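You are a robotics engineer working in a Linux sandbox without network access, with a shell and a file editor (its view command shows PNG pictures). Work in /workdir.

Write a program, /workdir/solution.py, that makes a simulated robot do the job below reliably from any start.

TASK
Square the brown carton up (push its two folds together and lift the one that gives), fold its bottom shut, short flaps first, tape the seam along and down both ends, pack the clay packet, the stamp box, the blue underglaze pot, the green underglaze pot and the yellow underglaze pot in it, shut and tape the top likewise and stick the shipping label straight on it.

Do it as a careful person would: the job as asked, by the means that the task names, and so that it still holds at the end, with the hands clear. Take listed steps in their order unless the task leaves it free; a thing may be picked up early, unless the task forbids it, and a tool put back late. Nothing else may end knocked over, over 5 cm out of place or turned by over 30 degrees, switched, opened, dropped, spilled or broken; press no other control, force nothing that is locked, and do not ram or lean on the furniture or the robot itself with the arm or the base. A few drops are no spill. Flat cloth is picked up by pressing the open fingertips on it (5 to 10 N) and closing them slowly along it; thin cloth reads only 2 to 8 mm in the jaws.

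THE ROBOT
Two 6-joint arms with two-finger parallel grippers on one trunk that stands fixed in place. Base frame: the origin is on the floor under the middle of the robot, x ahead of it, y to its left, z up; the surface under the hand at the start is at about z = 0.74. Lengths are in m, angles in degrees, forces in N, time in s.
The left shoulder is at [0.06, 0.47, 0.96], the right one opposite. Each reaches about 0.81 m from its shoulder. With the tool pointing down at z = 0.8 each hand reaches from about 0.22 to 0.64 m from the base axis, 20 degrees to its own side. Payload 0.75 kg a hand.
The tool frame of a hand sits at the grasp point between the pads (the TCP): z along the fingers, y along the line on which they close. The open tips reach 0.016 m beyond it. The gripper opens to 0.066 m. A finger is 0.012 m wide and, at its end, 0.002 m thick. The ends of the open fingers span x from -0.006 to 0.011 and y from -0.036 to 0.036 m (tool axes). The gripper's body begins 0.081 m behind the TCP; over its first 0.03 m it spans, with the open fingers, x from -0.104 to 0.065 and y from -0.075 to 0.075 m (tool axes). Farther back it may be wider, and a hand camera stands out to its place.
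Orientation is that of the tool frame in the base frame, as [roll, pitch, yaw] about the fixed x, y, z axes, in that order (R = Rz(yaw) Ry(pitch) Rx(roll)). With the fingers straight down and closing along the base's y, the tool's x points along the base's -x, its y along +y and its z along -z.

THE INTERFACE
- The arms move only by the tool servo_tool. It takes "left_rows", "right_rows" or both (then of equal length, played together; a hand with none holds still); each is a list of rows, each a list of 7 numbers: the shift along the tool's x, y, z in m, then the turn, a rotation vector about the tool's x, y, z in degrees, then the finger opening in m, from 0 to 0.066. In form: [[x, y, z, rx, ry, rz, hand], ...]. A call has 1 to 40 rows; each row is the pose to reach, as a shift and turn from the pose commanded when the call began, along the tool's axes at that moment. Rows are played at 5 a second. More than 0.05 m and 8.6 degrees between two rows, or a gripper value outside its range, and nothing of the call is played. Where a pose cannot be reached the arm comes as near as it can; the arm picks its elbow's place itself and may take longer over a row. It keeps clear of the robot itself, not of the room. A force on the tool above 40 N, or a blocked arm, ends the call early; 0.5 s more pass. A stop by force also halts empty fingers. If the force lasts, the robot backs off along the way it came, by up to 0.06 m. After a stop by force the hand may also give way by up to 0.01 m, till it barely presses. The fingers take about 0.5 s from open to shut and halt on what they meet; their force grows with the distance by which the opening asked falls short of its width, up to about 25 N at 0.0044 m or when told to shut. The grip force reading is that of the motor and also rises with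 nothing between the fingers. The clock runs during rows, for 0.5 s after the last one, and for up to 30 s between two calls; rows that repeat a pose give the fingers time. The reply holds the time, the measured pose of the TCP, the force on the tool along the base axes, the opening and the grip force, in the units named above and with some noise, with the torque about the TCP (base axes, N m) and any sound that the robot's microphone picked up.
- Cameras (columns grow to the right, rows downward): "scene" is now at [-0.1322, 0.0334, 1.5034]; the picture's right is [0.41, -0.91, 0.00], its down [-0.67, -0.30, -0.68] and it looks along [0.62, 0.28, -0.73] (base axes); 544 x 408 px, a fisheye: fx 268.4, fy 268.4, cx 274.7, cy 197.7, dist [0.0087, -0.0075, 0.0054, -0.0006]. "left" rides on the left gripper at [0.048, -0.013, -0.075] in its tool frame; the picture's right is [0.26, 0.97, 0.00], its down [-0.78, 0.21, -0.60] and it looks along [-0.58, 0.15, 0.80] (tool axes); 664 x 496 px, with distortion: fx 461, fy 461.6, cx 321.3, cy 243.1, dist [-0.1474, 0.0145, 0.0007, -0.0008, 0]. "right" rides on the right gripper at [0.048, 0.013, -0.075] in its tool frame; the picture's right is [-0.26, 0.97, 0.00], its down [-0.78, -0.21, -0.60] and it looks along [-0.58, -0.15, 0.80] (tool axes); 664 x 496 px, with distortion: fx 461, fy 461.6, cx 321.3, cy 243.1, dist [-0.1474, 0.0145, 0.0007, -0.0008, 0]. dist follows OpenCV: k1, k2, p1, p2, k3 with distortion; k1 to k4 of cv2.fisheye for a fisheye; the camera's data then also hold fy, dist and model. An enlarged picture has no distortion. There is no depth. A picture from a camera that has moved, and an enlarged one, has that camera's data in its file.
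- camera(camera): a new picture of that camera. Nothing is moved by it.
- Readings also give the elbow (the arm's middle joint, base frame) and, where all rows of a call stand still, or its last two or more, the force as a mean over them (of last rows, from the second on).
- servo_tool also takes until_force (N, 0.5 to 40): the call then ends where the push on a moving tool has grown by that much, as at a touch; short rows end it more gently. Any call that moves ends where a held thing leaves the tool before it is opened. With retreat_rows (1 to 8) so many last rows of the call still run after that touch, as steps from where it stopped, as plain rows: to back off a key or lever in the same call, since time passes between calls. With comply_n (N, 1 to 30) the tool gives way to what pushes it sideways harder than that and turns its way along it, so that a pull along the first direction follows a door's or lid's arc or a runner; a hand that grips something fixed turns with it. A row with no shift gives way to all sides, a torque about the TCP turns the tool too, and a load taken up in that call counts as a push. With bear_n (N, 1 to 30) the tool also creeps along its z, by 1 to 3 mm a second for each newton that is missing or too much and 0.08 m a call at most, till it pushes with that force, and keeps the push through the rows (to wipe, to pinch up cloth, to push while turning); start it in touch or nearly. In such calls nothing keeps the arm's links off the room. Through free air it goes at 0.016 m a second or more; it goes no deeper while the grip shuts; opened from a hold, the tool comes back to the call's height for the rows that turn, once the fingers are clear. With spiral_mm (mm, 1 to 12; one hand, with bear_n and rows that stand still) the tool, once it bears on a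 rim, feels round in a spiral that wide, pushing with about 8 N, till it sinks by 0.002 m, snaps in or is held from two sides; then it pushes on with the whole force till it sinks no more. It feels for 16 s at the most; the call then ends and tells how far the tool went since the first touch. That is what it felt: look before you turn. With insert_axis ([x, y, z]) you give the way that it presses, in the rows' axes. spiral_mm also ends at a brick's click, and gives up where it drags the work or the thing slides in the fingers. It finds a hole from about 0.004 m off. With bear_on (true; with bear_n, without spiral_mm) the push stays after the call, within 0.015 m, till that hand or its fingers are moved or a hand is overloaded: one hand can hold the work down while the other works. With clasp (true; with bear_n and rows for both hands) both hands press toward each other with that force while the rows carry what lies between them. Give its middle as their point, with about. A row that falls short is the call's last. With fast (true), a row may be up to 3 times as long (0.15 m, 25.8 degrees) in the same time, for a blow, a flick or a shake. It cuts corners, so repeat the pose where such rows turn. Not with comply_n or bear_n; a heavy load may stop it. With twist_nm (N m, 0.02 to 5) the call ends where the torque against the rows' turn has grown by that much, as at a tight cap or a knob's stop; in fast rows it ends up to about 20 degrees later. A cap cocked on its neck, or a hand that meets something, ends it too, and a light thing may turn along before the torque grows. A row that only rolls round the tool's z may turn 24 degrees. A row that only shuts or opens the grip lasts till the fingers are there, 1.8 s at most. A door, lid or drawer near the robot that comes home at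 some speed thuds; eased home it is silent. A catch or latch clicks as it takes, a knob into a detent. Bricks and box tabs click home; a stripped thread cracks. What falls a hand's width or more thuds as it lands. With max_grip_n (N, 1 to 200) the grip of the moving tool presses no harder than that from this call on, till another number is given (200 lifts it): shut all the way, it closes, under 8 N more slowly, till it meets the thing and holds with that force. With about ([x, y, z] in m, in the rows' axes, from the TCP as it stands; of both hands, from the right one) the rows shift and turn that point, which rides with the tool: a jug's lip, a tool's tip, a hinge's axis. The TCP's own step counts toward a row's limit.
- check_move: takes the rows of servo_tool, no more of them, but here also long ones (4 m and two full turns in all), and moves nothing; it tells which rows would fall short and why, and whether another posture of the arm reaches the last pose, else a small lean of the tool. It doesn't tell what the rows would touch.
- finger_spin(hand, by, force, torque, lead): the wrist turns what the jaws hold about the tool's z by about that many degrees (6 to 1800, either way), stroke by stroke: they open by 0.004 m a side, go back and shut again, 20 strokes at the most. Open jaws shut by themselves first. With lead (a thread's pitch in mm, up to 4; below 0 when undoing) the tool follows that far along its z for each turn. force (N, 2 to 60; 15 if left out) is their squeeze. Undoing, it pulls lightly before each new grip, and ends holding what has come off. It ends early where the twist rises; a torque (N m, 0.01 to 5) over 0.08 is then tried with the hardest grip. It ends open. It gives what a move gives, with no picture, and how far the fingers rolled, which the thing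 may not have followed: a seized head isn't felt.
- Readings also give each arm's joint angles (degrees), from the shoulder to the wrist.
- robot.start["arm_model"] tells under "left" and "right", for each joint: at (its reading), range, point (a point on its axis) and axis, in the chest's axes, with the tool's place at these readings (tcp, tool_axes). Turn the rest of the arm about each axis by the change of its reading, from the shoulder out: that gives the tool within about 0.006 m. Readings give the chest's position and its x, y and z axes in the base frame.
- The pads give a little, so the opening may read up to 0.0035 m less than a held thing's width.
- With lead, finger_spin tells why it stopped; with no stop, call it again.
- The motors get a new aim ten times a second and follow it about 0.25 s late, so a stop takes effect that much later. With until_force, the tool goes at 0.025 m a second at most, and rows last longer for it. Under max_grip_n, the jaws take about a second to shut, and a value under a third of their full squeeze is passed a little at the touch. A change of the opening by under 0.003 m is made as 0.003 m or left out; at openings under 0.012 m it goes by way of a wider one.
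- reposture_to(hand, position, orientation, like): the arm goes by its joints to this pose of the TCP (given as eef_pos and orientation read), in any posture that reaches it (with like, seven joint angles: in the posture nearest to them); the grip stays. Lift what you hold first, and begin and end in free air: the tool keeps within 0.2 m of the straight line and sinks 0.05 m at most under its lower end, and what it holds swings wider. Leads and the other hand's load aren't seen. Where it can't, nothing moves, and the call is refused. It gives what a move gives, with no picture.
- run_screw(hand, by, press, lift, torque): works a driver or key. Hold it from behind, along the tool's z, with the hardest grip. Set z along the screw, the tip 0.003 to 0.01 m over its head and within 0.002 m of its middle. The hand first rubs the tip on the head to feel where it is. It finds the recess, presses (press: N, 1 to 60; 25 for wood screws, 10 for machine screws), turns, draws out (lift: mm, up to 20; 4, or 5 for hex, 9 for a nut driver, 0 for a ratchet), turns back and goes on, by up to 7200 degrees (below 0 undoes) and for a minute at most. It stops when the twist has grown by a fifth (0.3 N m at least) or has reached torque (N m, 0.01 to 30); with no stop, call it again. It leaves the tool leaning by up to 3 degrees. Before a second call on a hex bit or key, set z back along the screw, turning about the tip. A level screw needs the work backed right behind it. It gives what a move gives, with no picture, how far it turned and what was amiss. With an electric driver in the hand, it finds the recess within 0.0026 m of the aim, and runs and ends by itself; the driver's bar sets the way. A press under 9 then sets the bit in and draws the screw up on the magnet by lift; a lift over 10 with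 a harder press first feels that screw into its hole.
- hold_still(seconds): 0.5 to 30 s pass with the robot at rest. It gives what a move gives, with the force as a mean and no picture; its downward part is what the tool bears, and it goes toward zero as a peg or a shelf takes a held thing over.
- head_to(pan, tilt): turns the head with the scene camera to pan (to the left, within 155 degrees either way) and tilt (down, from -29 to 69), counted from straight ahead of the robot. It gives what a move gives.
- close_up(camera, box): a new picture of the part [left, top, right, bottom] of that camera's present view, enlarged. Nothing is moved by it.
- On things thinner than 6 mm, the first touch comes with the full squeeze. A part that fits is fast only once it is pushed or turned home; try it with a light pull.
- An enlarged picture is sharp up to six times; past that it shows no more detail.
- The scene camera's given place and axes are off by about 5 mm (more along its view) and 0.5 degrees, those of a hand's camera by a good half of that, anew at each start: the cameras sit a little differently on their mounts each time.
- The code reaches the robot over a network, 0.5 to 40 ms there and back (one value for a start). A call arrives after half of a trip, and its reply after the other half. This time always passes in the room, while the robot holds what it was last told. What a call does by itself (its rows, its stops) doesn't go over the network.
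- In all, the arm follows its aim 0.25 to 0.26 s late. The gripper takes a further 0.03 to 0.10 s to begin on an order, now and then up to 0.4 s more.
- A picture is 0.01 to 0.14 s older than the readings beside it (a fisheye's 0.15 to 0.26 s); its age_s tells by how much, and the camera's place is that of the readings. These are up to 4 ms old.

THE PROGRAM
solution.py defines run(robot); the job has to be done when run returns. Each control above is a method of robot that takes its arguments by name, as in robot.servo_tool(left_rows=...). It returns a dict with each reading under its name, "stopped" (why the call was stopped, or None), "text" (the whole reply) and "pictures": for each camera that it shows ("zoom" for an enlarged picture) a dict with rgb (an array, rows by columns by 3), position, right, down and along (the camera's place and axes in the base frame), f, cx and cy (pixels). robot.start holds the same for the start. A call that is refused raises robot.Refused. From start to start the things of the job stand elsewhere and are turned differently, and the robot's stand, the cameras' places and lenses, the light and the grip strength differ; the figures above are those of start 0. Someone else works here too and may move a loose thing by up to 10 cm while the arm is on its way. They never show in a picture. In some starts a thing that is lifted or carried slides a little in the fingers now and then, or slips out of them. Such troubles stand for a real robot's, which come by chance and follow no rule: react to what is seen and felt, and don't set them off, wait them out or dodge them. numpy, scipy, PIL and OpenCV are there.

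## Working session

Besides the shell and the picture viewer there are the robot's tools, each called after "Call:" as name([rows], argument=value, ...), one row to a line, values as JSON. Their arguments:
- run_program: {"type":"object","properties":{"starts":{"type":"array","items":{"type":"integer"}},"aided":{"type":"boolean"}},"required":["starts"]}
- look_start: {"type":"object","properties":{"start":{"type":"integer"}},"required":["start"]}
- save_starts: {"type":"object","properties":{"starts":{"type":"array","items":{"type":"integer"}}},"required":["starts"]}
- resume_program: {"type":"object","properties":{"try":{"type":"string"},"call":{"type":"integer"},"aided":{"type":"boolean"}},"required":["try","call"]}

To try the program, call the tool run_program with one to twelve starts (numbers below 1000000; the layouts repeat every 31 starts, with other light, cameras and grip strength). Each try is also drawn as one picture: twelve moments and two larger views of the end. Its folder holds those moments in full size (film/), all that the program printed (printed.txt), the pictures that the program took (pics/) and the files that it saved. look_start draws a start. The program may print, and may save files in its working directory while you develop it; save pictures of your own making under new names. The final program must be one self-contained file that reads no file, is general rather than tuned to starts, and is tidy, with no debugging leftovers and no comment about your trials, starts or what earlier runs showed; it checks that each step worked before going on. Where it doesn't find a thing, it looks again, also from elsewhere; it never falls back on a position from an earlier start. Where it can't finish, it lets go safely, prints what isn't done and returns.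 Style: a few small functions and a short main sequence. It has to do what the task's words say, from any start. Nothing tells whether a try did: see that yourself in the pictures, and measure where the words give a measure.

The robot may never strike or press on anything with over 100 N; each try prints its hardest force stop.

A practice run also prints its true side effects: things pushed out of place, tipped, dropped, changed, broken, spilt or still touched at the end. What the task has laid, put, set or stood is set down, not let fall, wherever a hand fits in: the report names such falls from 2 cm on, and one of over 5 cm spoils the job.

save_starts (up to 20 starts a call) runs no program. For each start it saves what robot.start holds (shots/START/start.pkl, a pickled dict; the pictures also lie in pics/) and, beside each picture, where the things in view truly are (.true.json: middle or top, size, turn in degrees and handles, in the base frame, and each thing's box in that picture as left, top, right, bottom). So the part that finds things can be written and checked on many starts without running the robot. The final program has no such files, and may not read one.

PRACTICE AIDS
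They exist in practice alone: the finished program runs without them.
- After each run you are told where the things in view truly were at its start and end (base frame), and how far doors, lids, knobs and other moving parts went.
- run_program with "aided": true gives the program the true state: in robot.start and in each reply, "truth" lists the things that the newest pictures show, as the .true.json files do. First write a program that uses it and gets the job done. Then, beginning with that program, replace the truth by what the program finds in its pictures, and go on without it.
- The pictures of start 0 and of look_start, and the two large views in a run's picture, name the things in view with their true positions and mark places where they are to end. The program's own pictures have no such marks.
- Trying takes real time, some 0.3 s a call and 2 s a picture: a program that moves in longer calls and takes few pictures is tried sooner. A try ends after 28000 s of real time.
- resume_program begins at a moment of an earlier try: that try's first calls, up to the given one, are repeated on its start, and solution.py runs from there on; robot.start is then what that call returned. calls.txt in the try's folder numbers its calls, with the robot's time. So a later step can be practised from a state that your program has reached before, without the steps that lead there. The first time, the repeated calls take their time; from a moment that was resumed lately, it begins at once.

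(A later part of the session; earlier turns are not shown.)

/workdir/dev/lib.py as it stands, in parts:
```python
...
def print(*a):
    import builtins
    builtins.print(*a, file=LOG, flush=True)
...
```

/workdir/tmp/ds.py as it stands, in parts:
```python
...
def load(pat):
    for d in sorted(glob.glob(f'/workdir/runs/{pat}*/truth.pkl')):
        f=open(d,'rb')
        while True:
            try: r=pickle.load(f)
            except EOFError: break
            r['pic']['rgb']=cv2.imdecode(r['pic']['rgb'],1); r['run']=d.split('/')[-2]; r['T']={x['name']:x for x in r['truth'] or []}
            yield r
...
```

```bash
cd /workdir; for e in e7 e8 e12 e13 e15; do echo "#### $e"; cat dev/$e.py; done; cat dev/l.sh; cat dev/m.py
```

```text
#### e7
def main(b):
    L,R=b.arms; b.quiet=True
    b.fly({R:Way(R.goal.p+Z*.05,push=ZERO)}); b.look(-12,48)
    c=vec(.444,-.171,TABLE); f0=-3; f1=45
    def hand(P,az,be,e,grip,r=.05,off=ZERO):
        f=heading(az); H=P-sloped(f,be)*.187+sloped(f,be-90)*.155; z=sloped(f,e)
        return Way(H-z*r+off,frame(z,x=np.cross(f,Z)),grip)
    P0=c+heading(f0)*.131
    w=hand(P0,f0,0,25,.066,.11,-Z*.035)
    b.swing({R:w._replace(p=w.p+Z*.1),L:Way(vec(.3,.4,1.05),DOWN)}); b.fly({R:w,L:Way()}); b.fly({R:hand(P0,f0,0,25,.066,.05,-Z*.018),L:Way()},.06)
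    b.move({R:[hand(P0,f0,0,25,.02),hand(P0,f0,0,25,0),Way(),Way()]},.03)
    end=vec(.395,-.05,TABLE); P1=end-heading(f1)*.079
    b.move({R:[hand(P0,f0,15,40,0),hand((P0+P1)/2,(f0+f1)/2,24,52,0),hand(P1,f1+2,26,52,0),hand(P1,f1,27,52,0)]}); b.angles()
    b.move({R:[hand(P1,f1,be,e,0,.05,-Z*dz) for be,e,dz in((35,54,.007),(45,58,.009),(60,62,.009),(75,63,.006),(90,64,0))]})
    b.move({R:[Way(grip=.04),Way()]}); b.fly({R:hand(P1,f1,90,64,.04,.14)}); b.fly({R:Way(R.goal.p-Y*.15)}); b.zoom(end+Z*.13,.25); b.angles()
    b.quiet=False
    def see():
        b.picture('scene'); T=b.truth().get('brown carton inside'); box=box_at(level(T['top'],.927),T['yaw']+180) if T else box_at(level(end,.927),135); b.mem['box']=tuple(box); return box
    fold_short_flaps(b,see()); b.angles(); box=see(); fold_long_flaps(b,box); hold_long_flaps(b,box); b.angles(); b.zoom(box.top,.2)
#### e8

def see(b):
    b.picture('scene'); T=b.truth().get('brown carton inside'); box=box_at(level(T['top'],.927),T['yaw']+180) if T else box_at(vec(.4,-.07,.927),135); b.mem['box']=tuple(box); b.st(box); return box
def main(b):
    b.look(-12,48); b.quiet=True
    spread_long_flaps(b,see(b),55); fold_short_flaps(b,see(b)); box=see(b); fold_long_flaps(b,box); hold_long_flaps(b,box); b.angles(); b.zoom(box.top,.2)
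#### e12
def main(b):
    L,R=b.arms; b.look(-12,48); b.quiet=True
    b.swing({L:Way(vec(.3,.47,1.05),DOWN),R:Way(vec(.3,-.4,1.05),DOWN)})
    slots=[vec(x,y,0) for y in(.45,.36) for x in(.5,.39,.28)]
    G=true_goods(b)
    for (n,p),s in zip(sorted(G.items(),key=lambda k:-k[1].p[1]),slots): park(b,n,p,s)
    b.swing({L:Way(vec(.22,.3,1.1),DOWN)}); log({k:(mm(v.p),v.yaw) for k,v in true_goods(b).items()}); b.zoom(vec(.4,.4,.76),.25)
    box=true_box(b,.93); c=box.top-Z*CLASP_DEPTH; d=azimuth(box.t)-SLANT; air=vec(.38,-.04,.99); end=level(air,TABLE+CLASP_DEPTH); F=15; b.quiet=False
    b.swing(clasp(b,c+Z*.08,d,12,0,.07)); b.fly(clasp(b,c,d,12,0,.05)); b.move(clasp(b,c,d,12,F),.04); b.zoom(c,.25); b.angles()
    for p,dd,ro in((c+Z*.04,d,12),(air,100,12),(air,100,-78),(air,100,-168),(end+Z*.03,100,-168),(end,100,-168)):
        if not b.move(clasp(b,p,dd,ro,F)): return
        b.zoom(c+Z*.03,.28); b.angles()
        if norm(L.p-R.p)<.225 and b.last.get("t"): return
    b.fly(together([clasp(b,end,100,-168),clasp(b,end+Z*.01,100,-168,0,.05),clasp(b,end+Z*.12,100,-168,0,.07,30)]),.1); true_box(b); b.angles()
#### e13
def main(b):
    L,R=b.arms; b.look(5,50); b.quiet=True
    b.fly({a:Way(a.goal.p+Z*.08) for a in b.arms})
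    box=true_box(b,.851,90)
    P=box_at(vec(.36,.06,.851),90)
    pinch_short_flaps(b,b.arms,box,0); drag(b,box,P,.5); bend_short_flaps(b,P,0,85); b.call('hold_still',seconds=5); bend_short_flaps(b,P,85,50)
    let_go_of_short_flaps(b,b.arms,P,50); box=true_box(b,.851,90); spread_long_flaps(b,box,104,5); box=true_box(b,.851,90); b.angles()
    travel(b,L,Way(vec(.25,.25,0),DOWN),1.1); pinch_short_flaps(b,[R],box,50)
    box=true_box(b,.851,90); b.angles(); G=true_goods(b)
    for name in PACKING:
        pack(b,name,G[name],box)
    travel(b,L,Way(vec(.3,.4,0),DOWN),1.0); P=box; box=true_box(b,.851,90); b.angles(); b.zoom(box.top,.2)
    log({k:mm([(v.p-box.top)@box.t,(v.p-box.top)@box.s,v.p[2]]) for k,v in true_goods(b).items()})
    pinch_short_flaps(b,[L],P,50); bend_short_flaps(b,P,50,0); W=box_at(vec(.4,-.06,.851),138); drag(b,P,W,2); b.angles(); let_go_of_short_flaps(b,b.arms,W,0)
    box=true_box(b,.851,138); b.angles(); fold_short_flaps(b,box); box=true_box(b,.851,138); b.angles(); b.zoom(box.top,.2)
    fold_long_flaps(b,box); hold_long_flaps(b,box); b.angles(); b.zoom(box.top,.2)
#### e15
def main(b):
    L,R=b.arms; b.quiet=True
    box=box_at(vec(.406,-.052,.854),131); H=vec(.362,-.482,.769); yaw=reachable_yaw(R,H,-17)
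    roll_tape(b,box); put_gun_back(b,H,yaw,box); b.picture('scene'); b.gun(); b.zoom(box.top,.17); b.angles()
    b.swing({R:at_tip(box.top-box.t*.19+Z*.03,frame(sloped(box.t,85),x=-box.t),.066)}); b.picture('right')
#!/bin/bash
# l.sh RUN [start ...] : logs from the line matching $F on
r=$1; shift; for d in /workdir/runs/$r*; do s=${d##*start}; if [ $# = 0 ] || [[ " $* " == *" $s "* ]]; then echo "== ${d##*/}"; cat $d/log.txt | sed -n "/${F:-.}/,\$p" | grep -v "${V:-^   seen\|^   grip\|^   down}" | sed 's/ [a-z][bt]=-\?0\b//g; s/(the readings.*//; s/; the commanded pose.*//; s/np.float64//g' | if [ -n "$Q" ]; then cat; else sed 's/ q[-0-9,]*//g'; fi | cut -c1-${W:-200} | head -${N:-200}; tail -5 $d/printed.txt; fi; done
#!/usr/bin/env python3
# montage: m.py RUN [cols] [size] [filter...]  -> tmp/m.png
import sys,glob,cv2,numpy as np,os
run=sys.argv[1]
cv2.imwrite('/workdir/tmp/m.png',np.zeros((8,8,3),np.uint8))
d=sorted(glob.glob(f'/workdir/runs/{run}*'),key=os.path.getmtime)[-1] if run!='-' else sorted(glob.glob('/workdir/runs/*'),key=os.path.getmtime)[-1]
cols=int(sys.argv[2]) if len(sys.argv)>2 else 3
S=int(sys.argv[3]) if len(sys.argv)>3 else 500
fs=[f for f in sorted(glob.glob(d+'/pics/*.png')) if not os.path.basename(f).startswith('000')]
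fl=sys.argv[4:]
def ok(f):
    b=os.path.basename(f); n=int(b.split('_')[0])
    if not fl: return 'scene' not in b
    nums=[x for x in fl if x[0].isdigit()]; cams=[x for x in fl if not x[0].isdigit()]
    a=not nums or any((int(x.split('-')[0])<=n<=int(x.split('-')[-1])) for x in nums)
    return a and (any(c in b for c in cams) if cams else True)
ims=[]
for f in fs:
    if not ok(f): continue
    i=cv2.imread(f); k=S/max(i.shape[:2]); i=cv2.resize(i,None,fx=k,fy=k,interpolation=cv2.INTER_AREA if k<1 else cv2.INTER_CUBIC)
    cv2.putText(i,os.path.basename(f)[:-4],(4,16),0,0.55,(0,255,255),2); ims.append(i)
H=max(i.shape[0] for i in ims)
ims=[np.pad(i,((0,H-i.shape[0]),(0,S-i.shape[1]),(0,0))) for i in ims]
while len(ims)%cols: ims.append(ims[0]*0)
cv2.imwrite('/workdir/tmp/m.png',np.vstack([np.hstack(ims[r:r+cols]) for r in range(0,len(ims),cols)]))
print(d,len(ims))
```

```bash
cd /workdir; Q=1 V=xxx dev/l.sh 070; ls runs/070*/pics; cat runs/069_start7/log.txt | cut -c1-200 | sed -n '/flat/,$p' | head -60
```

```text
== 070_start7
   down L p373,130,758 e-3,0,1 r0,0,0 f-7,8,17 w0 q39,34,107,43,29,3 | R p385,-306,762 e0,0,-1 r0,0,0 f-2,-1,2 w40 q7,30,125,66,42,-141 |
   T bw=178 lw=2 ('377,-5,742', -89.0, 0) ('328,-6,818', -89.0, None)
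   touch L p379,116,758 e2,6,0 r0,1,1 f-7,18,12 w0 q40,36,104,40,30,9 | R p384,-274,762 e0,1,0 r0,0,0 f-4,-11,7 w40 q13,30,124,69,40,-138 |
   T bw=178 lw=2 ('378,-2,743', -89.0, 1) ('328,-4,820', -89.0, None)
   push L p379,116,759 e3,0,0 r0,0,0 f1,18,4 w0 q40,36,104,40,29,7 | R p387,-273,762 e3,1,0 r0,0,-1 f-3,-19,4 w40 q13,30,123,69,40,-137 |
   T bw=178 lw=2 ('379,-2,743', -88.0, 1) ('329,-5,820', -88.0, None)
   6 L p353,85,763 e-23,-31,5 r-1,-1,-4 f0,0,-2 w0 q45,36,104,42,28,7 | R p367,-240,774 e-17,33,2 r1,0,5 f3,2,-4 w40 q18,29,123,68,41,-136 |
   T bw=178 lw=2 ('365,-33,745', -81.0, 1) ('317,-43,821', -81.0, None)
   12 L p357,88,764 e-19,-28,5 r-1,-1,-4 f-1,0,-3 w0 q44,36,104,42,29,6 | R p368,-240,789 e-16,31,2 r1,0,5 f3,3,-3 w40 q18,26,124,65,42,-132 |
   T bw=178 lw=2 ('366,-33,742', -81.0, 0) ('317,-41,818', -81.0, None)
   25 L p369,97,763 e-8,-19,5 r-1,-1,-2 f3,-3,-3 w0 q42,36,105,50,28,-2 | R p373,-240,819 e-11,20,0 r0,0,3 f-2,0,-3 w40 q18,21,123,61,44,-124 |
   T bw=178 lw=2 ('366,-33,742', -81.0, 0) ('317,-41,818', -81.0, None)
   45 L p372,105,762 e-4,-12,5 r-1,-1,-1 f0,-1,1 w0 q40,36,108,62,28,-14 | R p377,-222,859 e-6,9,-1 r0,0,1 f0,0,-3 w40 q21,16,120,55,45,-112 |
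   T bw=178 lw=2 ('366,-33,742', -81.0, 0) ('317,-41,818', -81.0, None)
   62 L p374,111,758 e-2,-8,2 r-1,0,-1 f0,-1,1 w0 q37,36,110,75,30,-29 | R p377,-190,884 e-6,6,-2 r0,0,1 f2,0,-3 w40 q26,14,116,52,46,-102 |
   T bw=178 lw=2 ('366,-33,742', -81.0, 0) ('317,-41,818', -81.0, None)
   80 L p375,114,757 e-1,-6,2 r0,0,-1 f0,0,1 w0 q35,38,112,88,34,-44 | R p377,-150,898 e-5,3,-3 r0,0,1 f-4,-2,0 w40 q32,15,111,49,44,-93 |
   T bw=178 lw=2 ('366,-33,742', -81.0, 0) ('317,-41,818', -81.0, None)
   (8, 80, 47, 3) L p375,113,786 e-1,-5,0 r0,0,0 f3,-3,-4 w0 q35,33,113,82,34,-35 | R p378,-149,898 e-4,3,-3 r0,0,1 f-4,-3,0 w40 q32,15,111,49,44,-93 |
   T bw=178 lw=2 ('366,-33,742', -81.0, 0) ('317,-41,818', -81.0, None)
   (20, 78, 50, 3) L p375,102,830 e-1,-4,-1 r0,0,0 f0,0,-4 w0 q37,27,110,66,34,-16 | R p378,-153,897 e-4,5,-3 r0,0,1 f4,2,-2 w40 q31,15,112,49,45,-94 |
   T bw=178 lw=2 ('366,-33,742', -81.0, 0) ('317,-41,818', -81.0, None)
   (35, 76, 54, 3) L p374,76,880 e-3,-3,-2 r0,0,0 f0,1,-3 w0 q42,23,102,45,38,11 | R p379,-158,897 e-3,5,-2 r0,0,1 f4,4,-2 w40 q30,15,112,50,45,-95 |
   T bw=178 lw=2 ('366,-33,742', -81.0, 0) ('317,-41,818', -81.0, None)
   (50, 74, 58, 4) L p374,36,924 e-4,-4,-2 r0,0,0 f-4,5,0 w0 q46,24,89,30,47,30 | R p378,-160,898 e-4,8,1 r0,0,1 f4,3,-2 w40 q30,14,112,50,45,-96 |
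   T bw=178 lw=2 ('366,-33,742', -81.0, 0) ('317,-41,818', -81.0, None)
   (61, 74, 60, 5) L p372,0,946 e-7,-4,-4 r0,0,-1 f-4,6,0 w0 q50,28,77,24,54,40 | R p378,-160,900 e-4,8,2 r0,0,1 f3,2,-2 w40 q30,14,112,50,45,-96 |
   T bw=178 lw=2 ('366,-33,742', -81.0, 0) ('317,-41,818', -81.0, None)
   (63, 74, 60, 10) L p362,-14,946 e-16,-11,-7 r0,0,-2 f-3,6,-1 w0 q52,29,74,23,54,42 | R p375,-156,902 e-7,12,5 r1,-1,2 f3,1,-3 w40 q31,14,112,50,45,-96 |
   T bw=178 lw=2 ('366,-33,742', -81.0, 0) ('317,-41,818', -81.0, None)
   (55, 74, 60, 0) L p381,26,932 e2,2,-6 r1,0,0 f5,-6,0 w0 q47,26,82,25,51,36 | R p382,-167,900 e0,0,3 r0,-1,0 f1,2,-1 w40 q29,14,113,50,45,-97 |
   T bw=178 lw=2 ('366,-33,742', -81.0, 0) ('317,-41,818', -81.0, None)
   (35, 76, 54, 0) L p379,81,878 e2,2,-4 r0,0,0 f5,-4,-3 w0 q41,23,102,45,38,10 | R p383,-165,899 e1,-2,0 r0,-1,0 f-3,-3,0 w40 q30,14,113,50,44,-96 |
   T bw=178 lw=2 ('366,-33,742', -81.0, 0) ('317,-41,818', -81.0, None)
   (15, 82, 50, 0) L p378,112,813 e2,0,0 r0,0,0 f1,-1,2 w0 q36,28,111,69,33,-21 | R p382,-150,901 e1,-2,-1 r-1,0,0 f-4,-3,0 w40 q32,15,110,48,44,-92 |
   T bw=178 lw=2 ('366,-33,742', -81.0, 0) ('317,-41,818', -81.0, None)
   (0, 88, 46, 0) L p378,121,755 e2,0,0 r0,0,0 f1,-1,2 w0 q34,38,113,90,35,-46 | R p382,-135,902 e1,-3,-1 r-1,0,0 f-3,-4,1 w40 q34,16,109,48,44,-90 |
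   T bw=178 lw=2 ('366,-33,742', -81.0, 0) ('317,-41,818', -81.0, None)
124 tube 366,-33,740 -81.0 2.0
116_zoom.json
116_zoom.png
123_zoom.json
123_zoom.png
124_zoom.json
124_zoom.png
139_zoom.json
139_zoom.png
151_zoom.json
151_zoom.png
152_scene.json
152_scene.png
86 flat 35,-75,0 -76
93 flat 7,-12,0 -89
   T bb=0 bt=0 bw=178 fb=0 ft=0 lb=0 lt=0 lw=2 ('366,-29,742', -82.0, 0) ('317,-36,818', -82.0, None)
106 tube 366,-29,740 -82.0 2.0
107 flat 4,-35,0 -83
114 flat 6,-5,0 -90
   T bb=0 bt=0 bw=92 fb=0 ft=0 lb=0 lt=0 lw=89 ('375,0,743', -89.0, 1) ('326,-2,820', -89.0, None)
127 tube 374,0,740 -89.0 39.19999999999999
   ! 130 stopped in row 12 (right hand): the held thing left the tool; the commanded pose is now the measured one
130 R p288,-61,875 e0,0,0 r0,0,0 f-1,0,-2 w11 q76,25,102,-50,54,16 |
   pinch R p288,-60,880 e2,0,2 r0,0,0 f1,1,-3 w4 q76,24,102,-50,54,16 |
   T bb=-13 bt=-1 bw=178 fb=0 ft=3 lb=0 lw=2 rb=0 ('389,31,803', -90.0, 29) ('384,31,894', -90.0, None)
   T bb=-5 bt=-1 bw=172 fb=0 ft=1 lb=0 lw=8 rb=0 ('235,-92,843', -52.0, 49) ('256,-77,931', -52.0, None)
   no walls ['brown carton', 'brown carton right bottom flap', 'brown carton left bottom flap', 'brown carton right wall']
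138 box 390,-60,927 132 skew -51 
   pinched L p317,33,971 e-1,0,-6 r0,0,0 f-2,1,0 w8 q56,25,73,9,74,45 | R p463,-153,975 e1,0,-2 r0,0,0 f0,0,2 w0 q40,19,83,-4,60,52 |
   T bb=0 bw=178 fb=-2 ft=1 lb=2 lt=-1 lw=2 rb=0 rw=2 ('355,5,873', -12.0, 102)
   T bb=0 bw=178 fb=-13 ft=0 lb=13 lt=-1 lw=2 rb=0 rw=2 ('397,31,894', 51.0, 119)
   T bb=0 bw=178 fb=-13 ft=0 lb=13 lt=-1 lw=2 rb=0 ('397,32,893', 51.0, 119) ('326,89,900', 51.0, None)
   T bb=0 bw=178 fb=-2 ft=1 lb=2 lt=-1 lw=2 rb=0 ('350,9,879', 47.0, 103) ('288,68,910', 47.0, None)
149 box 326,147,927 49 skew 96 
   pinched L p389,236,974 e0,-1,-2 r0,0,0 f2,-1,1 w0 q35,3,104,0,61,90 | R p262,55,973 e-1,-2,-4 r-1,0,0 f-2,-4,-1 w0 q66,31,63,9,69,10 |
   T bb=0 bw=164 fb=-1 ft=1 lb=2 lt=0 lw=16 rb=0 rw=16 ('286,88,823', 50.0, 163)
   T bt=2 bw=164 fb=-1 ft=0 lb=2 lt=0 lw=16 rw=16 ('286,88,823', 50.0, 163)
157 box 328,147,927 49 skew 96 
   pinched L p390,237,975 e0,1,-2 r0,0,0 f-1,1,0 w0 q35,3,104,0,62,90 | R p264,56,971 e-1,-1,-5 r-1,0,0 f-1,-5,-1 w0 q66,32,63,9,69,10 |
   T bb=0 bw=164 fb=-1 ft=0 lb=2 lt=0 lw=16 rb=0 rw=16 ('287,88,823', 49.0, 163)
   T bt=2 bw=164 fb=-1 ft=0 lb=2 lt=0 lw=16 rw=16 ('287,88,823', 49.0, 163)
165 box 329,147,927 49 skew 95 
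   pinched L p392,237,974 e1,0,-2 r0,0,0 f1,-1,1 w0 q35,3,103,0,61,90 | R p267,56,974 e0,-1,-3 r0,0,0 f-1,-2,1 w0 q66,32,62,9,70,10 |
   T bb=0 bw=164 fb=-1 ft=0 lb=2 lt=0 lw=16 rb=0 rw=16 ('288,88,822', 49.0, 163)
   T bt=2 bw=164 fb=-1 ft=0 lb=2 lt=0 lw=16 rt=-1 rw=16 ('288,88,822', 49.0, 163)
173 box 330,147,927 50 skew 95 
FAILURE the carton does not stay square [('main', 1386), ('square_up', 840)]
```

View /workdir/tmp/m.png

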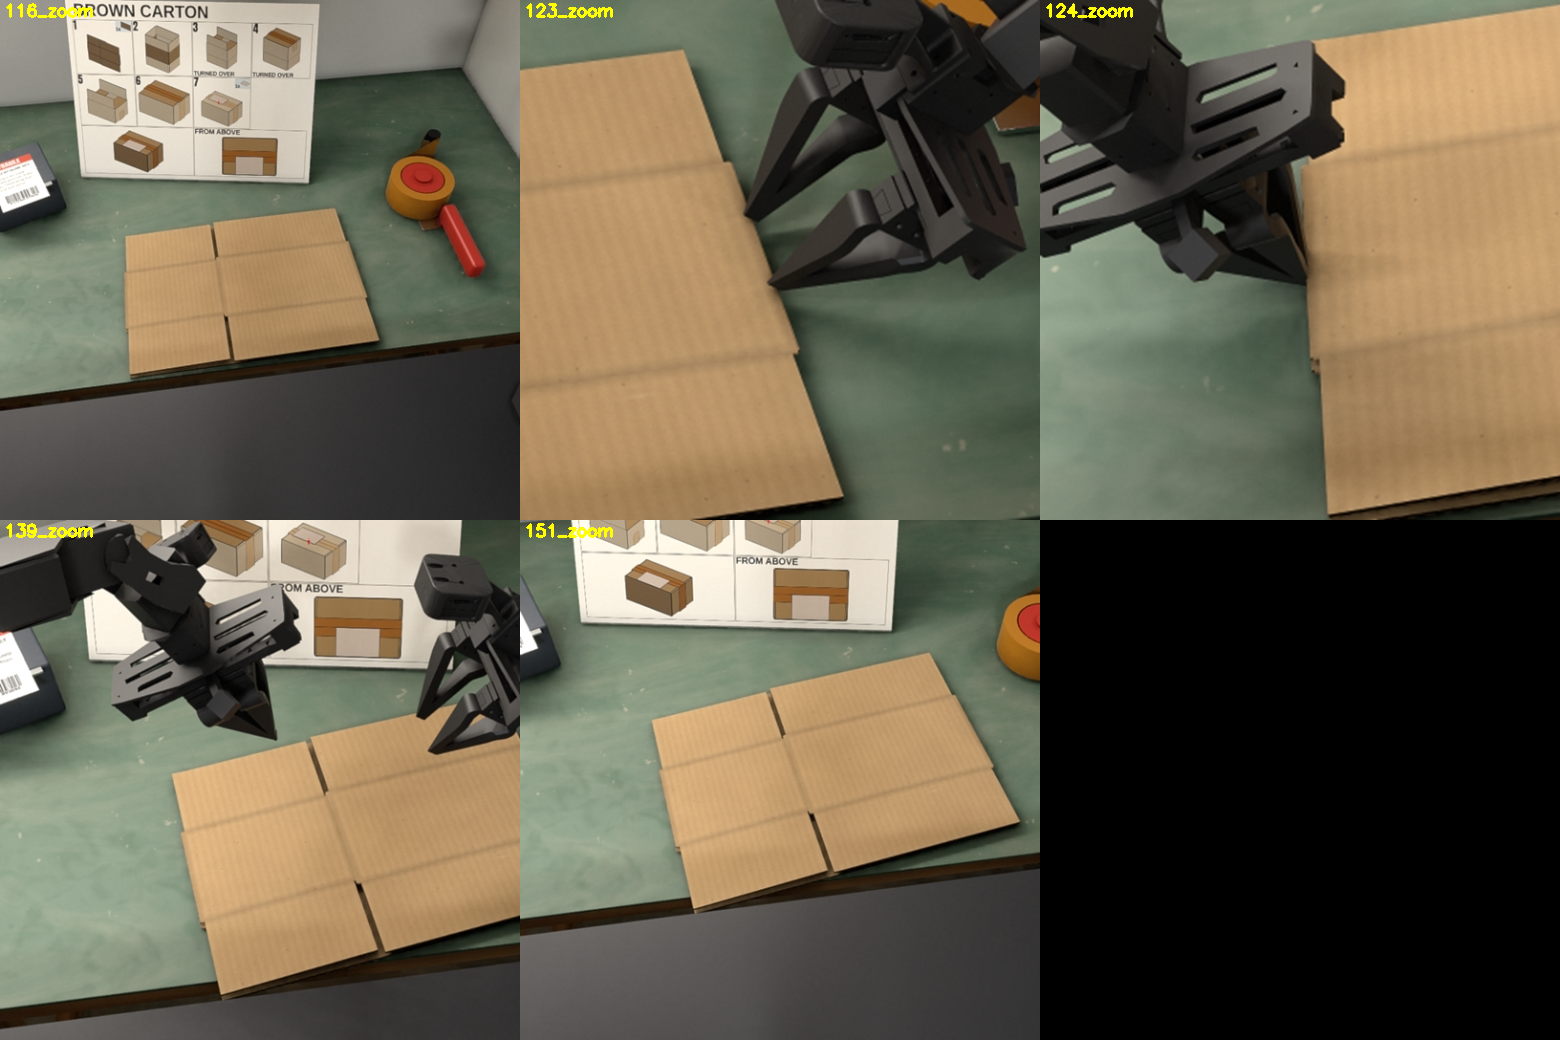

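```bash
cd /workdir; cat dev/mock.py dev/mockx.py; cat dev/x10_ok.py | head -50; sed -n 1,200p runs/054*/log.txt | tail -22 | cut -c1-220
```

```text
# kinematic dry run of solution.py with layouts as perception: mock.py STARTS [q]
import sys,os,pickle,runpy,numpy as np,importlib.util,time
from scipy.spatial.transform import Rotation as Ro
os.chdir('/workdir/tmp'); spec=importlib.util.spec_from_file_location('sol','/workdir/solution.py'); S=importlib.util.module_from_spec(spec); spec.loader.exec_module(S); g=S.__dict__
Ls=pickle.load(open('layouts.pkl','rb'))
class Api:
    def __init__(s,n):
        s.start=pickle.load(open(f'/workdir/shots/{n}/start.pkl','rb')); s.t=0
        s.k={k:g['Arm'](k,s.start) for k in('left','right')}
        s.c={k:(a.p,a.R) for k,a in s.k.items()}; s.w={k:.066 for k in s.k}
        if g.get('RESUME'):
            st=pickle.loads(g['RESUME'])
            for k in s.k: s.c[k]=st[k]['command']; s.k[k].q=st[k]['q']
    def reply(s):
        r=dict(stopped=None,text='',pictures={})
        for k,(p,R) in s.c.items():
            q=s.k[k].solve(p,R,s.k[k].q); s.k[k].q=s.k[k].q if q is None else q
            r.update({k+'_eef_pos':p,k+'_orientation':Ro.from_matrix(R).as_euler('xyz',degrees=True),k+'_contact_force':np.zeros(3),k+'_width':s.w[k],k+'_joint angles':np.insert(s.k[k].q,2,0)})
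        return r
    def servo_tool(s,**kw):
        for k in s.k:
            rows=kw.get(k+'_rows')
            if rows:
                assert len(rows)<=40,len(rows); a=np.array([[0]*7]+rows,float); assert a[1:,6].min()>=0 and a[:,6].max()<=.066
                assert np.linalg.norm(np.diff(a[:,:3],axis=0),axis=1).max()<=.05
                Q=Ro.from_rotvec(a[:,3:6],degrees=True); m=np.degrees((Q[:-1].inv()*Q[1:]).magnitude()).max(); assert m<=8.6,m
                p,R=s.c[k]; lo=999; fast=0
                for row,Qi in zip(a[1:],Q[1:]):
                    q=s.k[k].solve(p+R@row[:3],R@Qi.as_matrix(),s.k[k].q)
                    if q is not None: fast=max(fast,abs(q-s.k[k].q).max()); s.k[k].q=q; lo=min(lo,abs(q[4]))
                if fast>25: g['log']('   ! wrist',k,'min q5',round(lo),'step',round(fast),where())
                s.c[k]=(p+R@a[-1,:3],R@Q[-1].as_matrix()); s.w[k]=a[-1,6]; n=len(rows)
        s.t+=n/5+.5
        return s.reply()
    def __getattr__(s,n): return lambda **kw:s.reply()
def where():
    import traceback; return [(f.name,f.lineno) for f in traceback.extract_stack() if 'solution' in f.filename and f.name not in('run','main','play','move','call','fly','swing','<genexpr>')]
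def patch(l):
    P=lambda v:S.Place(*v)
    def init(s,bot):
        s.bot=bot; bot.rest(*bot.arms); s.near,s.left=l['table']; s.label=P(l['label']); s.flat=P(l['flat']); s.goods={k:P(v) for k,v in l['goods'].items()}; s.gun=P(l['gun'] or (S.vec(.564,-.617,.769),-2))
    S.Bench.__init__=init; S.Bench.see_good=lambda s,n,*a:s.goods[n]; S.Bench.see_flat=lambda s:s.flat; S.Bench.see_gun=lambda s:s.gun
    S.Robot.zoom=S.Robot.picture=S.Robot.look=S.Robot.snap=lambda *a:None
    S.fit_good=lambda pic,name,gs,*a:gs[0]; S.holds=lambda *a:True; S.Arm.trim=lambda s:None; S.Arm.compensate0=getattr(S.Arm,'compensate0',S.Arm.compensate)
    def comp(s,way): s.compensate0(way); return way.p,way.R
    S.Arm.compensate=comp
    if os.path.exists('/workdir/dev/mockx.py'): exec(open('/workdir/dev/mockx.py').read(),dict(S=S,l=l,np=np))
for n in (range(31) if sys.argv[1]=='all' else eval(sys.argv[1]+',')):
    patch(Ls[n]); S.LOG=None; api=Api(n); g['run'](api); S.LOG and S.LOG.close()
    t=open('log.txt').read().split('\n'); pat=tuple(os.environ.get('G','').split('|')) if os.environ.get('G') else ()
    print(n,f'{api.t:.0f}s',*[l for l in t if l.startswith(('   !','FAIL')+pat) or (len(sys.argv)>2 and l[:1].isdigit())],sep='\n' if len(sys.argv)>2 else ' ')
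def slide(bot,flat,goal,spots,f=S.__dict__.setdefault('slide0',S.slide_flat)): f(bot,flat,goal,spots); bot.bench.flat=goal
S.slide_flat=slide
S.Bench.see_tube=lambda s,t:t._replace(angle=42)
def sb(s,g,free=None): s.bot.rest(*(s.bot.arms if free is None else free)); return g
S.Bench.see_box=sb
def main(b):
    L,R=b.arms; b.look(-12,48); box=box_at(vec(.398,-.076,.931),139); b.mem['box']=tuple(box); t=box.t
    b.quiet=True; rep(b,box,'start')
    def go(tt,z,be,ft,fz,sp=.04): b.move({R:[gw(box,tt,z,be,t*ft+Z*fz,-.004)]},sp); rep(b,box,(tt,z,be))
    go(-.122,-.05,112,6,0); go(-.122,-.0,110,6,1); go(-.122,.02,106,3,1); go(-.116,.032,102,2,1); go(-.106,.032,100,1,0); go(-.106,.018,100,0,-8); b.zoom(box.top-t*.1,.1)
    go(-.085,.018,95,2,-8); go(-.085,.03,95,0,0); go(-.06,.03,90,0,0); go(-.06,.018,90,0,-8); go(-.05,.018,88,2,-8);  go(-.05,.03,88,0,0); go(-.015,.03,85,0,0); go(-.015,.018,85,0,-8); go(0,.018,80,2,-8)
    RL=frame(sloped(heading(-80),50),x=-X)
    b.fly({L:[Way(push=ZERO),Way(L.goal.p+Z*.03+t*.02),Way(L.goal.p+Z*.05+t*.06+box.s*.12),L.touch(box.top+box.s*.2+Z*.05,RL,0)]}); rep(b,box,'left off'); b.zoom(box.top-t*.05,.13)
    go(.05,.018,60,2,-7); go(.09,.018,40,2,-6)
    b.fly({L:L.touch(box.top-t*.02+Z*.04,RL)}); b.move({L:L.touch(box.top-t*.02+Z*.003,RL,0,-Z*12)},.04); rep(b,box,'L')
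    go(.11,.02,28,2,-5); go(.118,.018,22,0,-4); go(.124,.012,20,-3,-3); go(.126,0,20,-6,-2); go(.126,-.02,20,-6,-2); go(.126,-.04,20,-6,-2)
    for be in(28,36,44,52): go(.126,-.04,be,-5,0)
    go(.17,-.03,50,0,0); go(.17,.06,70,0,0); b.move({L:[Way(push=ZERO),Way(L.goal.p+Z*.03)]}); b.fly({R:Way(R.goal.p-box.s*.25+Z*.05),L:Way(L.goal.p+Z*.1+Y*.15,push=ZERO)}); b.zoom(box.top,.17); b.zoom(box.top+t*.11,.1); b.angles()
   grip blue pot 0.039
{'clay packet': ('499,450,759', 91.0), 'stamp box': ('504,360,756', -91.0), 'blue pot': ('391,358,763', 90), 'green pot': ('391,448,763', 90), 'yellow pot': ('280,450,763', 90)}
   box 403,-72,930 141
167 L p346,122,945 e1,-2,-1 r0,0,0 f1,-1,2 w40 q34,16,136,135,63,31 | R p459,-267,943 e-1,1,-3 r-1,0,0 f-5,1,1 w40 q2,38,94,75,97,60 |
168 L p351,104,866 e0,-1,0 r0,0,0 f-1,3,2 w40 q37,33,132,141,72,22 | R p455,-248,865 e0,0,0 r0,0,0 f-5,0,2 w40 q4,48,93,77,93,50 |
169 L p370,59,870 e4,2,5 r-1,0,1 f-12,24,8 w40 q41,36,122,145,67,24 | R p448,-208,863 e7,-7,-3 r0,0,-2 f12,-17,-5 w41 q9,47,95,82,89,50 |
   T bw=92 fb=90 ft=1 lb=94 lt=0 lw=88 rb=94 rw=88 ('368,-136,873', -39.0, 90) ('416,-76,922', -39.0, None)
171 L p367,58,899 e1,1,-7 r0,1,0 f-3,15,-6 w40 q41,30,124,143,62,28 | R p449,-208,904 e9,-7,-2 r0,0,-2 f11,-16,-3 w40 q9,41,97,82,89,54 |
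   T bw=92 fb=90 ft=1 lb=95 lt=0 lw=88 rb=94 rw=88 ('368,-137,907', -38.0, 91) ('413,-74,956', -38.0, None)
173 L p354,90,989 e-2,-2,-3 r0,1,0 f-1,13,-4 w40 q35,13,127,123,58,45 | R p415,-182,990 e11,-10,-1 r0,0,-2 f10,-16,-2 w41 q14,23,110,89,82,60 |
   T bw=93 fb=90 ft=1 lb=95 lt=0 lw=87 rb=94 rw=87 ('341,-105,995', -43.0, 90) ('391,-47,1045', -43.0, None)
175 L p363,100,987 e7,7,-4 r1,1,1 f-1,18,-4 w39 q34,13,127,123,58,-44 | R p412,-180,994 e9,-8,3 r0,0,-2 f8,-20,1 w40 q14,22,110,89,82,-30 |
   T bw=93 fb=90 lb=95 lt=0 lw=87 rb=94 rt=0 rw=87 ('375,-94,933', -71.0, 37) ('325,-59,1002', -71.0, None)
177 L p354,94,987 e-2,2,-5 r1,-1,-1 f-3,17,-2 w40 q34,13,127,122,58,-136 | R p410,-180,993 e7,-8,1 r0,0,-1 f7,-17,-1 w39 q14,22,110,89,82,-120 |
   T bw=93 ft=1 lb=95 lt=0 lw=87 rb=94 rt=0 rw=87 ('443,-68,962', -105.0, 85) ('363,-54,920', -105.0, None)
179 L p348,89,834 e-9,-3,-4 r1,0,-2 f-9,19,3 w41 q35,41,124,131,73,-157 | R p415,-180,841 e12,-8,3 r0,-1,-2 f3,-19,2 w39 q14,45,107,92,82,-141 |
   T bw=93 fb=90 ft=1 lb=95 lt=0 lw=87 rb=94 rt=0 rw=87 ('442,-63,810', -101.0, 86)
181 L p348,84,822 e-9,-8,14 r-2,-1,-3 f-14,28,19 w42 q36,46,122,132,78,-159 | R p422,-182,816 e18,-10,9 r1,-1,-3 f4,-25,8 w39 q13,50,104,93,82,-144 |
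   T bw=93 fb=90 ft=1 lb=95 lt=0 lw=87 rb=94 rt=0 rw=87 ('448,-61,801', -99.0, 91)
183 L p344,160,932 e0,1,-2 r-1,0,0 f0,1,-3 w40 q28,6,132,96,44,-117 | R p416,-240,934 e1,0,0 r0,0,0 f0,0,-2 w40 q9,20,109,65,72,-113 |
   no inside
   T bt=-1 bw=93 ft=1 lb=95 lt=0 lw=87 rb=94 rt=0 rw=87 ('450,-65,797', -102.0, 89)
```

```bash
cd /workdir; python3 - <<'E'
import json
for s in (0,7,12):
    t=json.load(open(f'shots/{s}/pics/000_scene.true.json'))
    for x in t:
        if any(w in x['name'] for w in ('label','feeder','leaflet')): print(s,x)
E
ls runs | head -80 | tr '\n' ' '; sed -n '/pinch\|T /p' runs/059*/log.txt | tail -12 | cut -c1-200
```

```text
003_start0 004_start0 005_start16 006_start22 007_start22 008_start22 009_start22 010_start22 011_start22 012_start22 013_start22 014_start16 014_start22 015_start22 016_start22 017_start22 018_start22 019_start22 020_start22 021_start22 022_start22 023_start22 024_start22 025_start22 026_start22 027_start22 028_start22 029_start22 030_start22 031_start22 032_start22 033_start22 034_start22 035_start22 036_start22 037_start22 038_start22 039_start22 040_start22 041_start22 042_start22 043_start22 044_start22 045_start22 046_start22 047_start22 048_start22 049_start22 050_start22 051_start22 052_start22 053_start22 054_start22 055_start22 056_start22 057_start22 058_start22 059_start22 060_start22 061_start22 062_start22 063_start22 064_start22 065_start22 066_start22 067_start0 067_start12 067_start17 067_start20 067_start21 067_start28 067_start3 067_start9 068_start11 068_start17 068_start18 068_start20 068_start21 069_start10 069_start12    T bt=-52 bw=93 fb=90 ft=-69 lt=-49 rb=91 rt=-50 rw=87 ('432,60,797', -91.0, 89) ('354,61,749', -91.0, None)
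   T bt=-52 bw=93 fb=90 ft=-69 lb=90 lt=-49 rb=90 rt=-51 rw=87 ('434,60,797', -91.0, 90) ('357,61,748', -91.0, None)
   T bt=-52 bw=93 ft=-69 lb=90 lt=-1 lw=87 rb=90 rt=-1 rw=87 ('455,-8,798', -48.0, 90)
   T bt=-52 bw=93 ft=-69 lb=90 lt=-14 lw=87 rt=-17 rw=87 ('455,-7,797', -48.0, 90) ('398,-59,748', -48.0, None)
   T bw=93 fb=90 lb=90 lt=146 lw=87 rb=90 rt=156 rw=87 ('454,-6,797', -48.0, 90) ('396,-57,748', -48.0, None)
   T bt=-52 bw=93 ft=-69 lb=90 lt=88 lw=87 rt=94 rw=87 ('454,-6,797', -48.0, 90) ('396,-57,748', -48.0, None)
   T bb=90 bt=90 bw=92 fb=90 ft=90 lt=91 lw=88 rt=94 rw=88 ('464,-3,797', -50.0, 90)
   T bt=90 bw=92 ft=41 lb=90 lt=91 lw=88 rb=90 rt=94 rw=88 ('464,-3,797', -50.0, 90)
   T bt=90 bw=92 ft=79 lb=90 lt=90 lw=88 rb=90 rt=94 rw=88 ('465,-2,797', -50.0, 90)Traceback (most recent call last):
  File "<stdin>", line 5, in <module>
  File "<stdin>", line 5, in <genexpr>
TypeError: string indices must be integers, not 'str'
```

```bash
cd /workdir; python3 - <<'E'
import json
for s in (0,7,12):
    t=json.load(open(f'shots/{s}/pics/000_scene.true.json'))
    t=t if isinstance(t,list) else next(v for v in t.values() if isinstance(v,list))
    for x in t:
        if any(w in x['name'] for w in ('label','feeder','leaflet','dispenser')): print(s,x)
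E
grep -l "" runs/069_start3/pics/*zoom.png | head -3; python3 dev/m.py 069_start3 2 700 1-8 zoom
```

```text
0 {'name': 'shipping label', 'centre': [0.692, 0.205, 0.815], 'size': [0.076, 0.114, 0.0], 'yaw': -115.0, 'tilt': 0, 'foot_top_z': [0.814, 0.816], 'box': [303, 155, 335, 176]}
0 {'name': 'label feeder', 'centre': [0.716, 0.194, 0.777], 'size': [0.12, 0.118, 0.075], 'yaw': -115.0, 'tilt': 0, 'foot_top_z': [0.74, 0.815], 'box': [304, 150, 343, 188]}
7 {'name': 'shipping label', 'centre': [0.59, 0.271, 0.815], 'size': [0.076, 0.114, 0.0], 'yaw': -68.0, 'tilt': 0, 'foot_top_z': [0.814, 0.816], 'box': [215, 127, 241, 151]}
12 {'name': 'shipping label', 'centre': [0.582, 0.003, 0.815], 'size': [0.076, 0.114, 0.0], 'yaw': -91.0, 'tilt': 0, 'foot_top_z': [0.814, 0.816], 'box': [250, 239, 272, 261]}
12 {'name': 'label feeder', 'centre': [0.608, 0.002, 0.777], 'size': [0.12, 0.118, 0.075], 'yaw': -91.0, 'tilt': 0, 'foot_top_z': [0.74, 0.815], 'box': [246, 234, 279, 267]}
runs/069_start3/pics/006_zoom.png
runs/069_start3/pics/007_zoom.png
runs/069_start3/pics/008_zoom.png
/workdir/runs/069_start3 4
```

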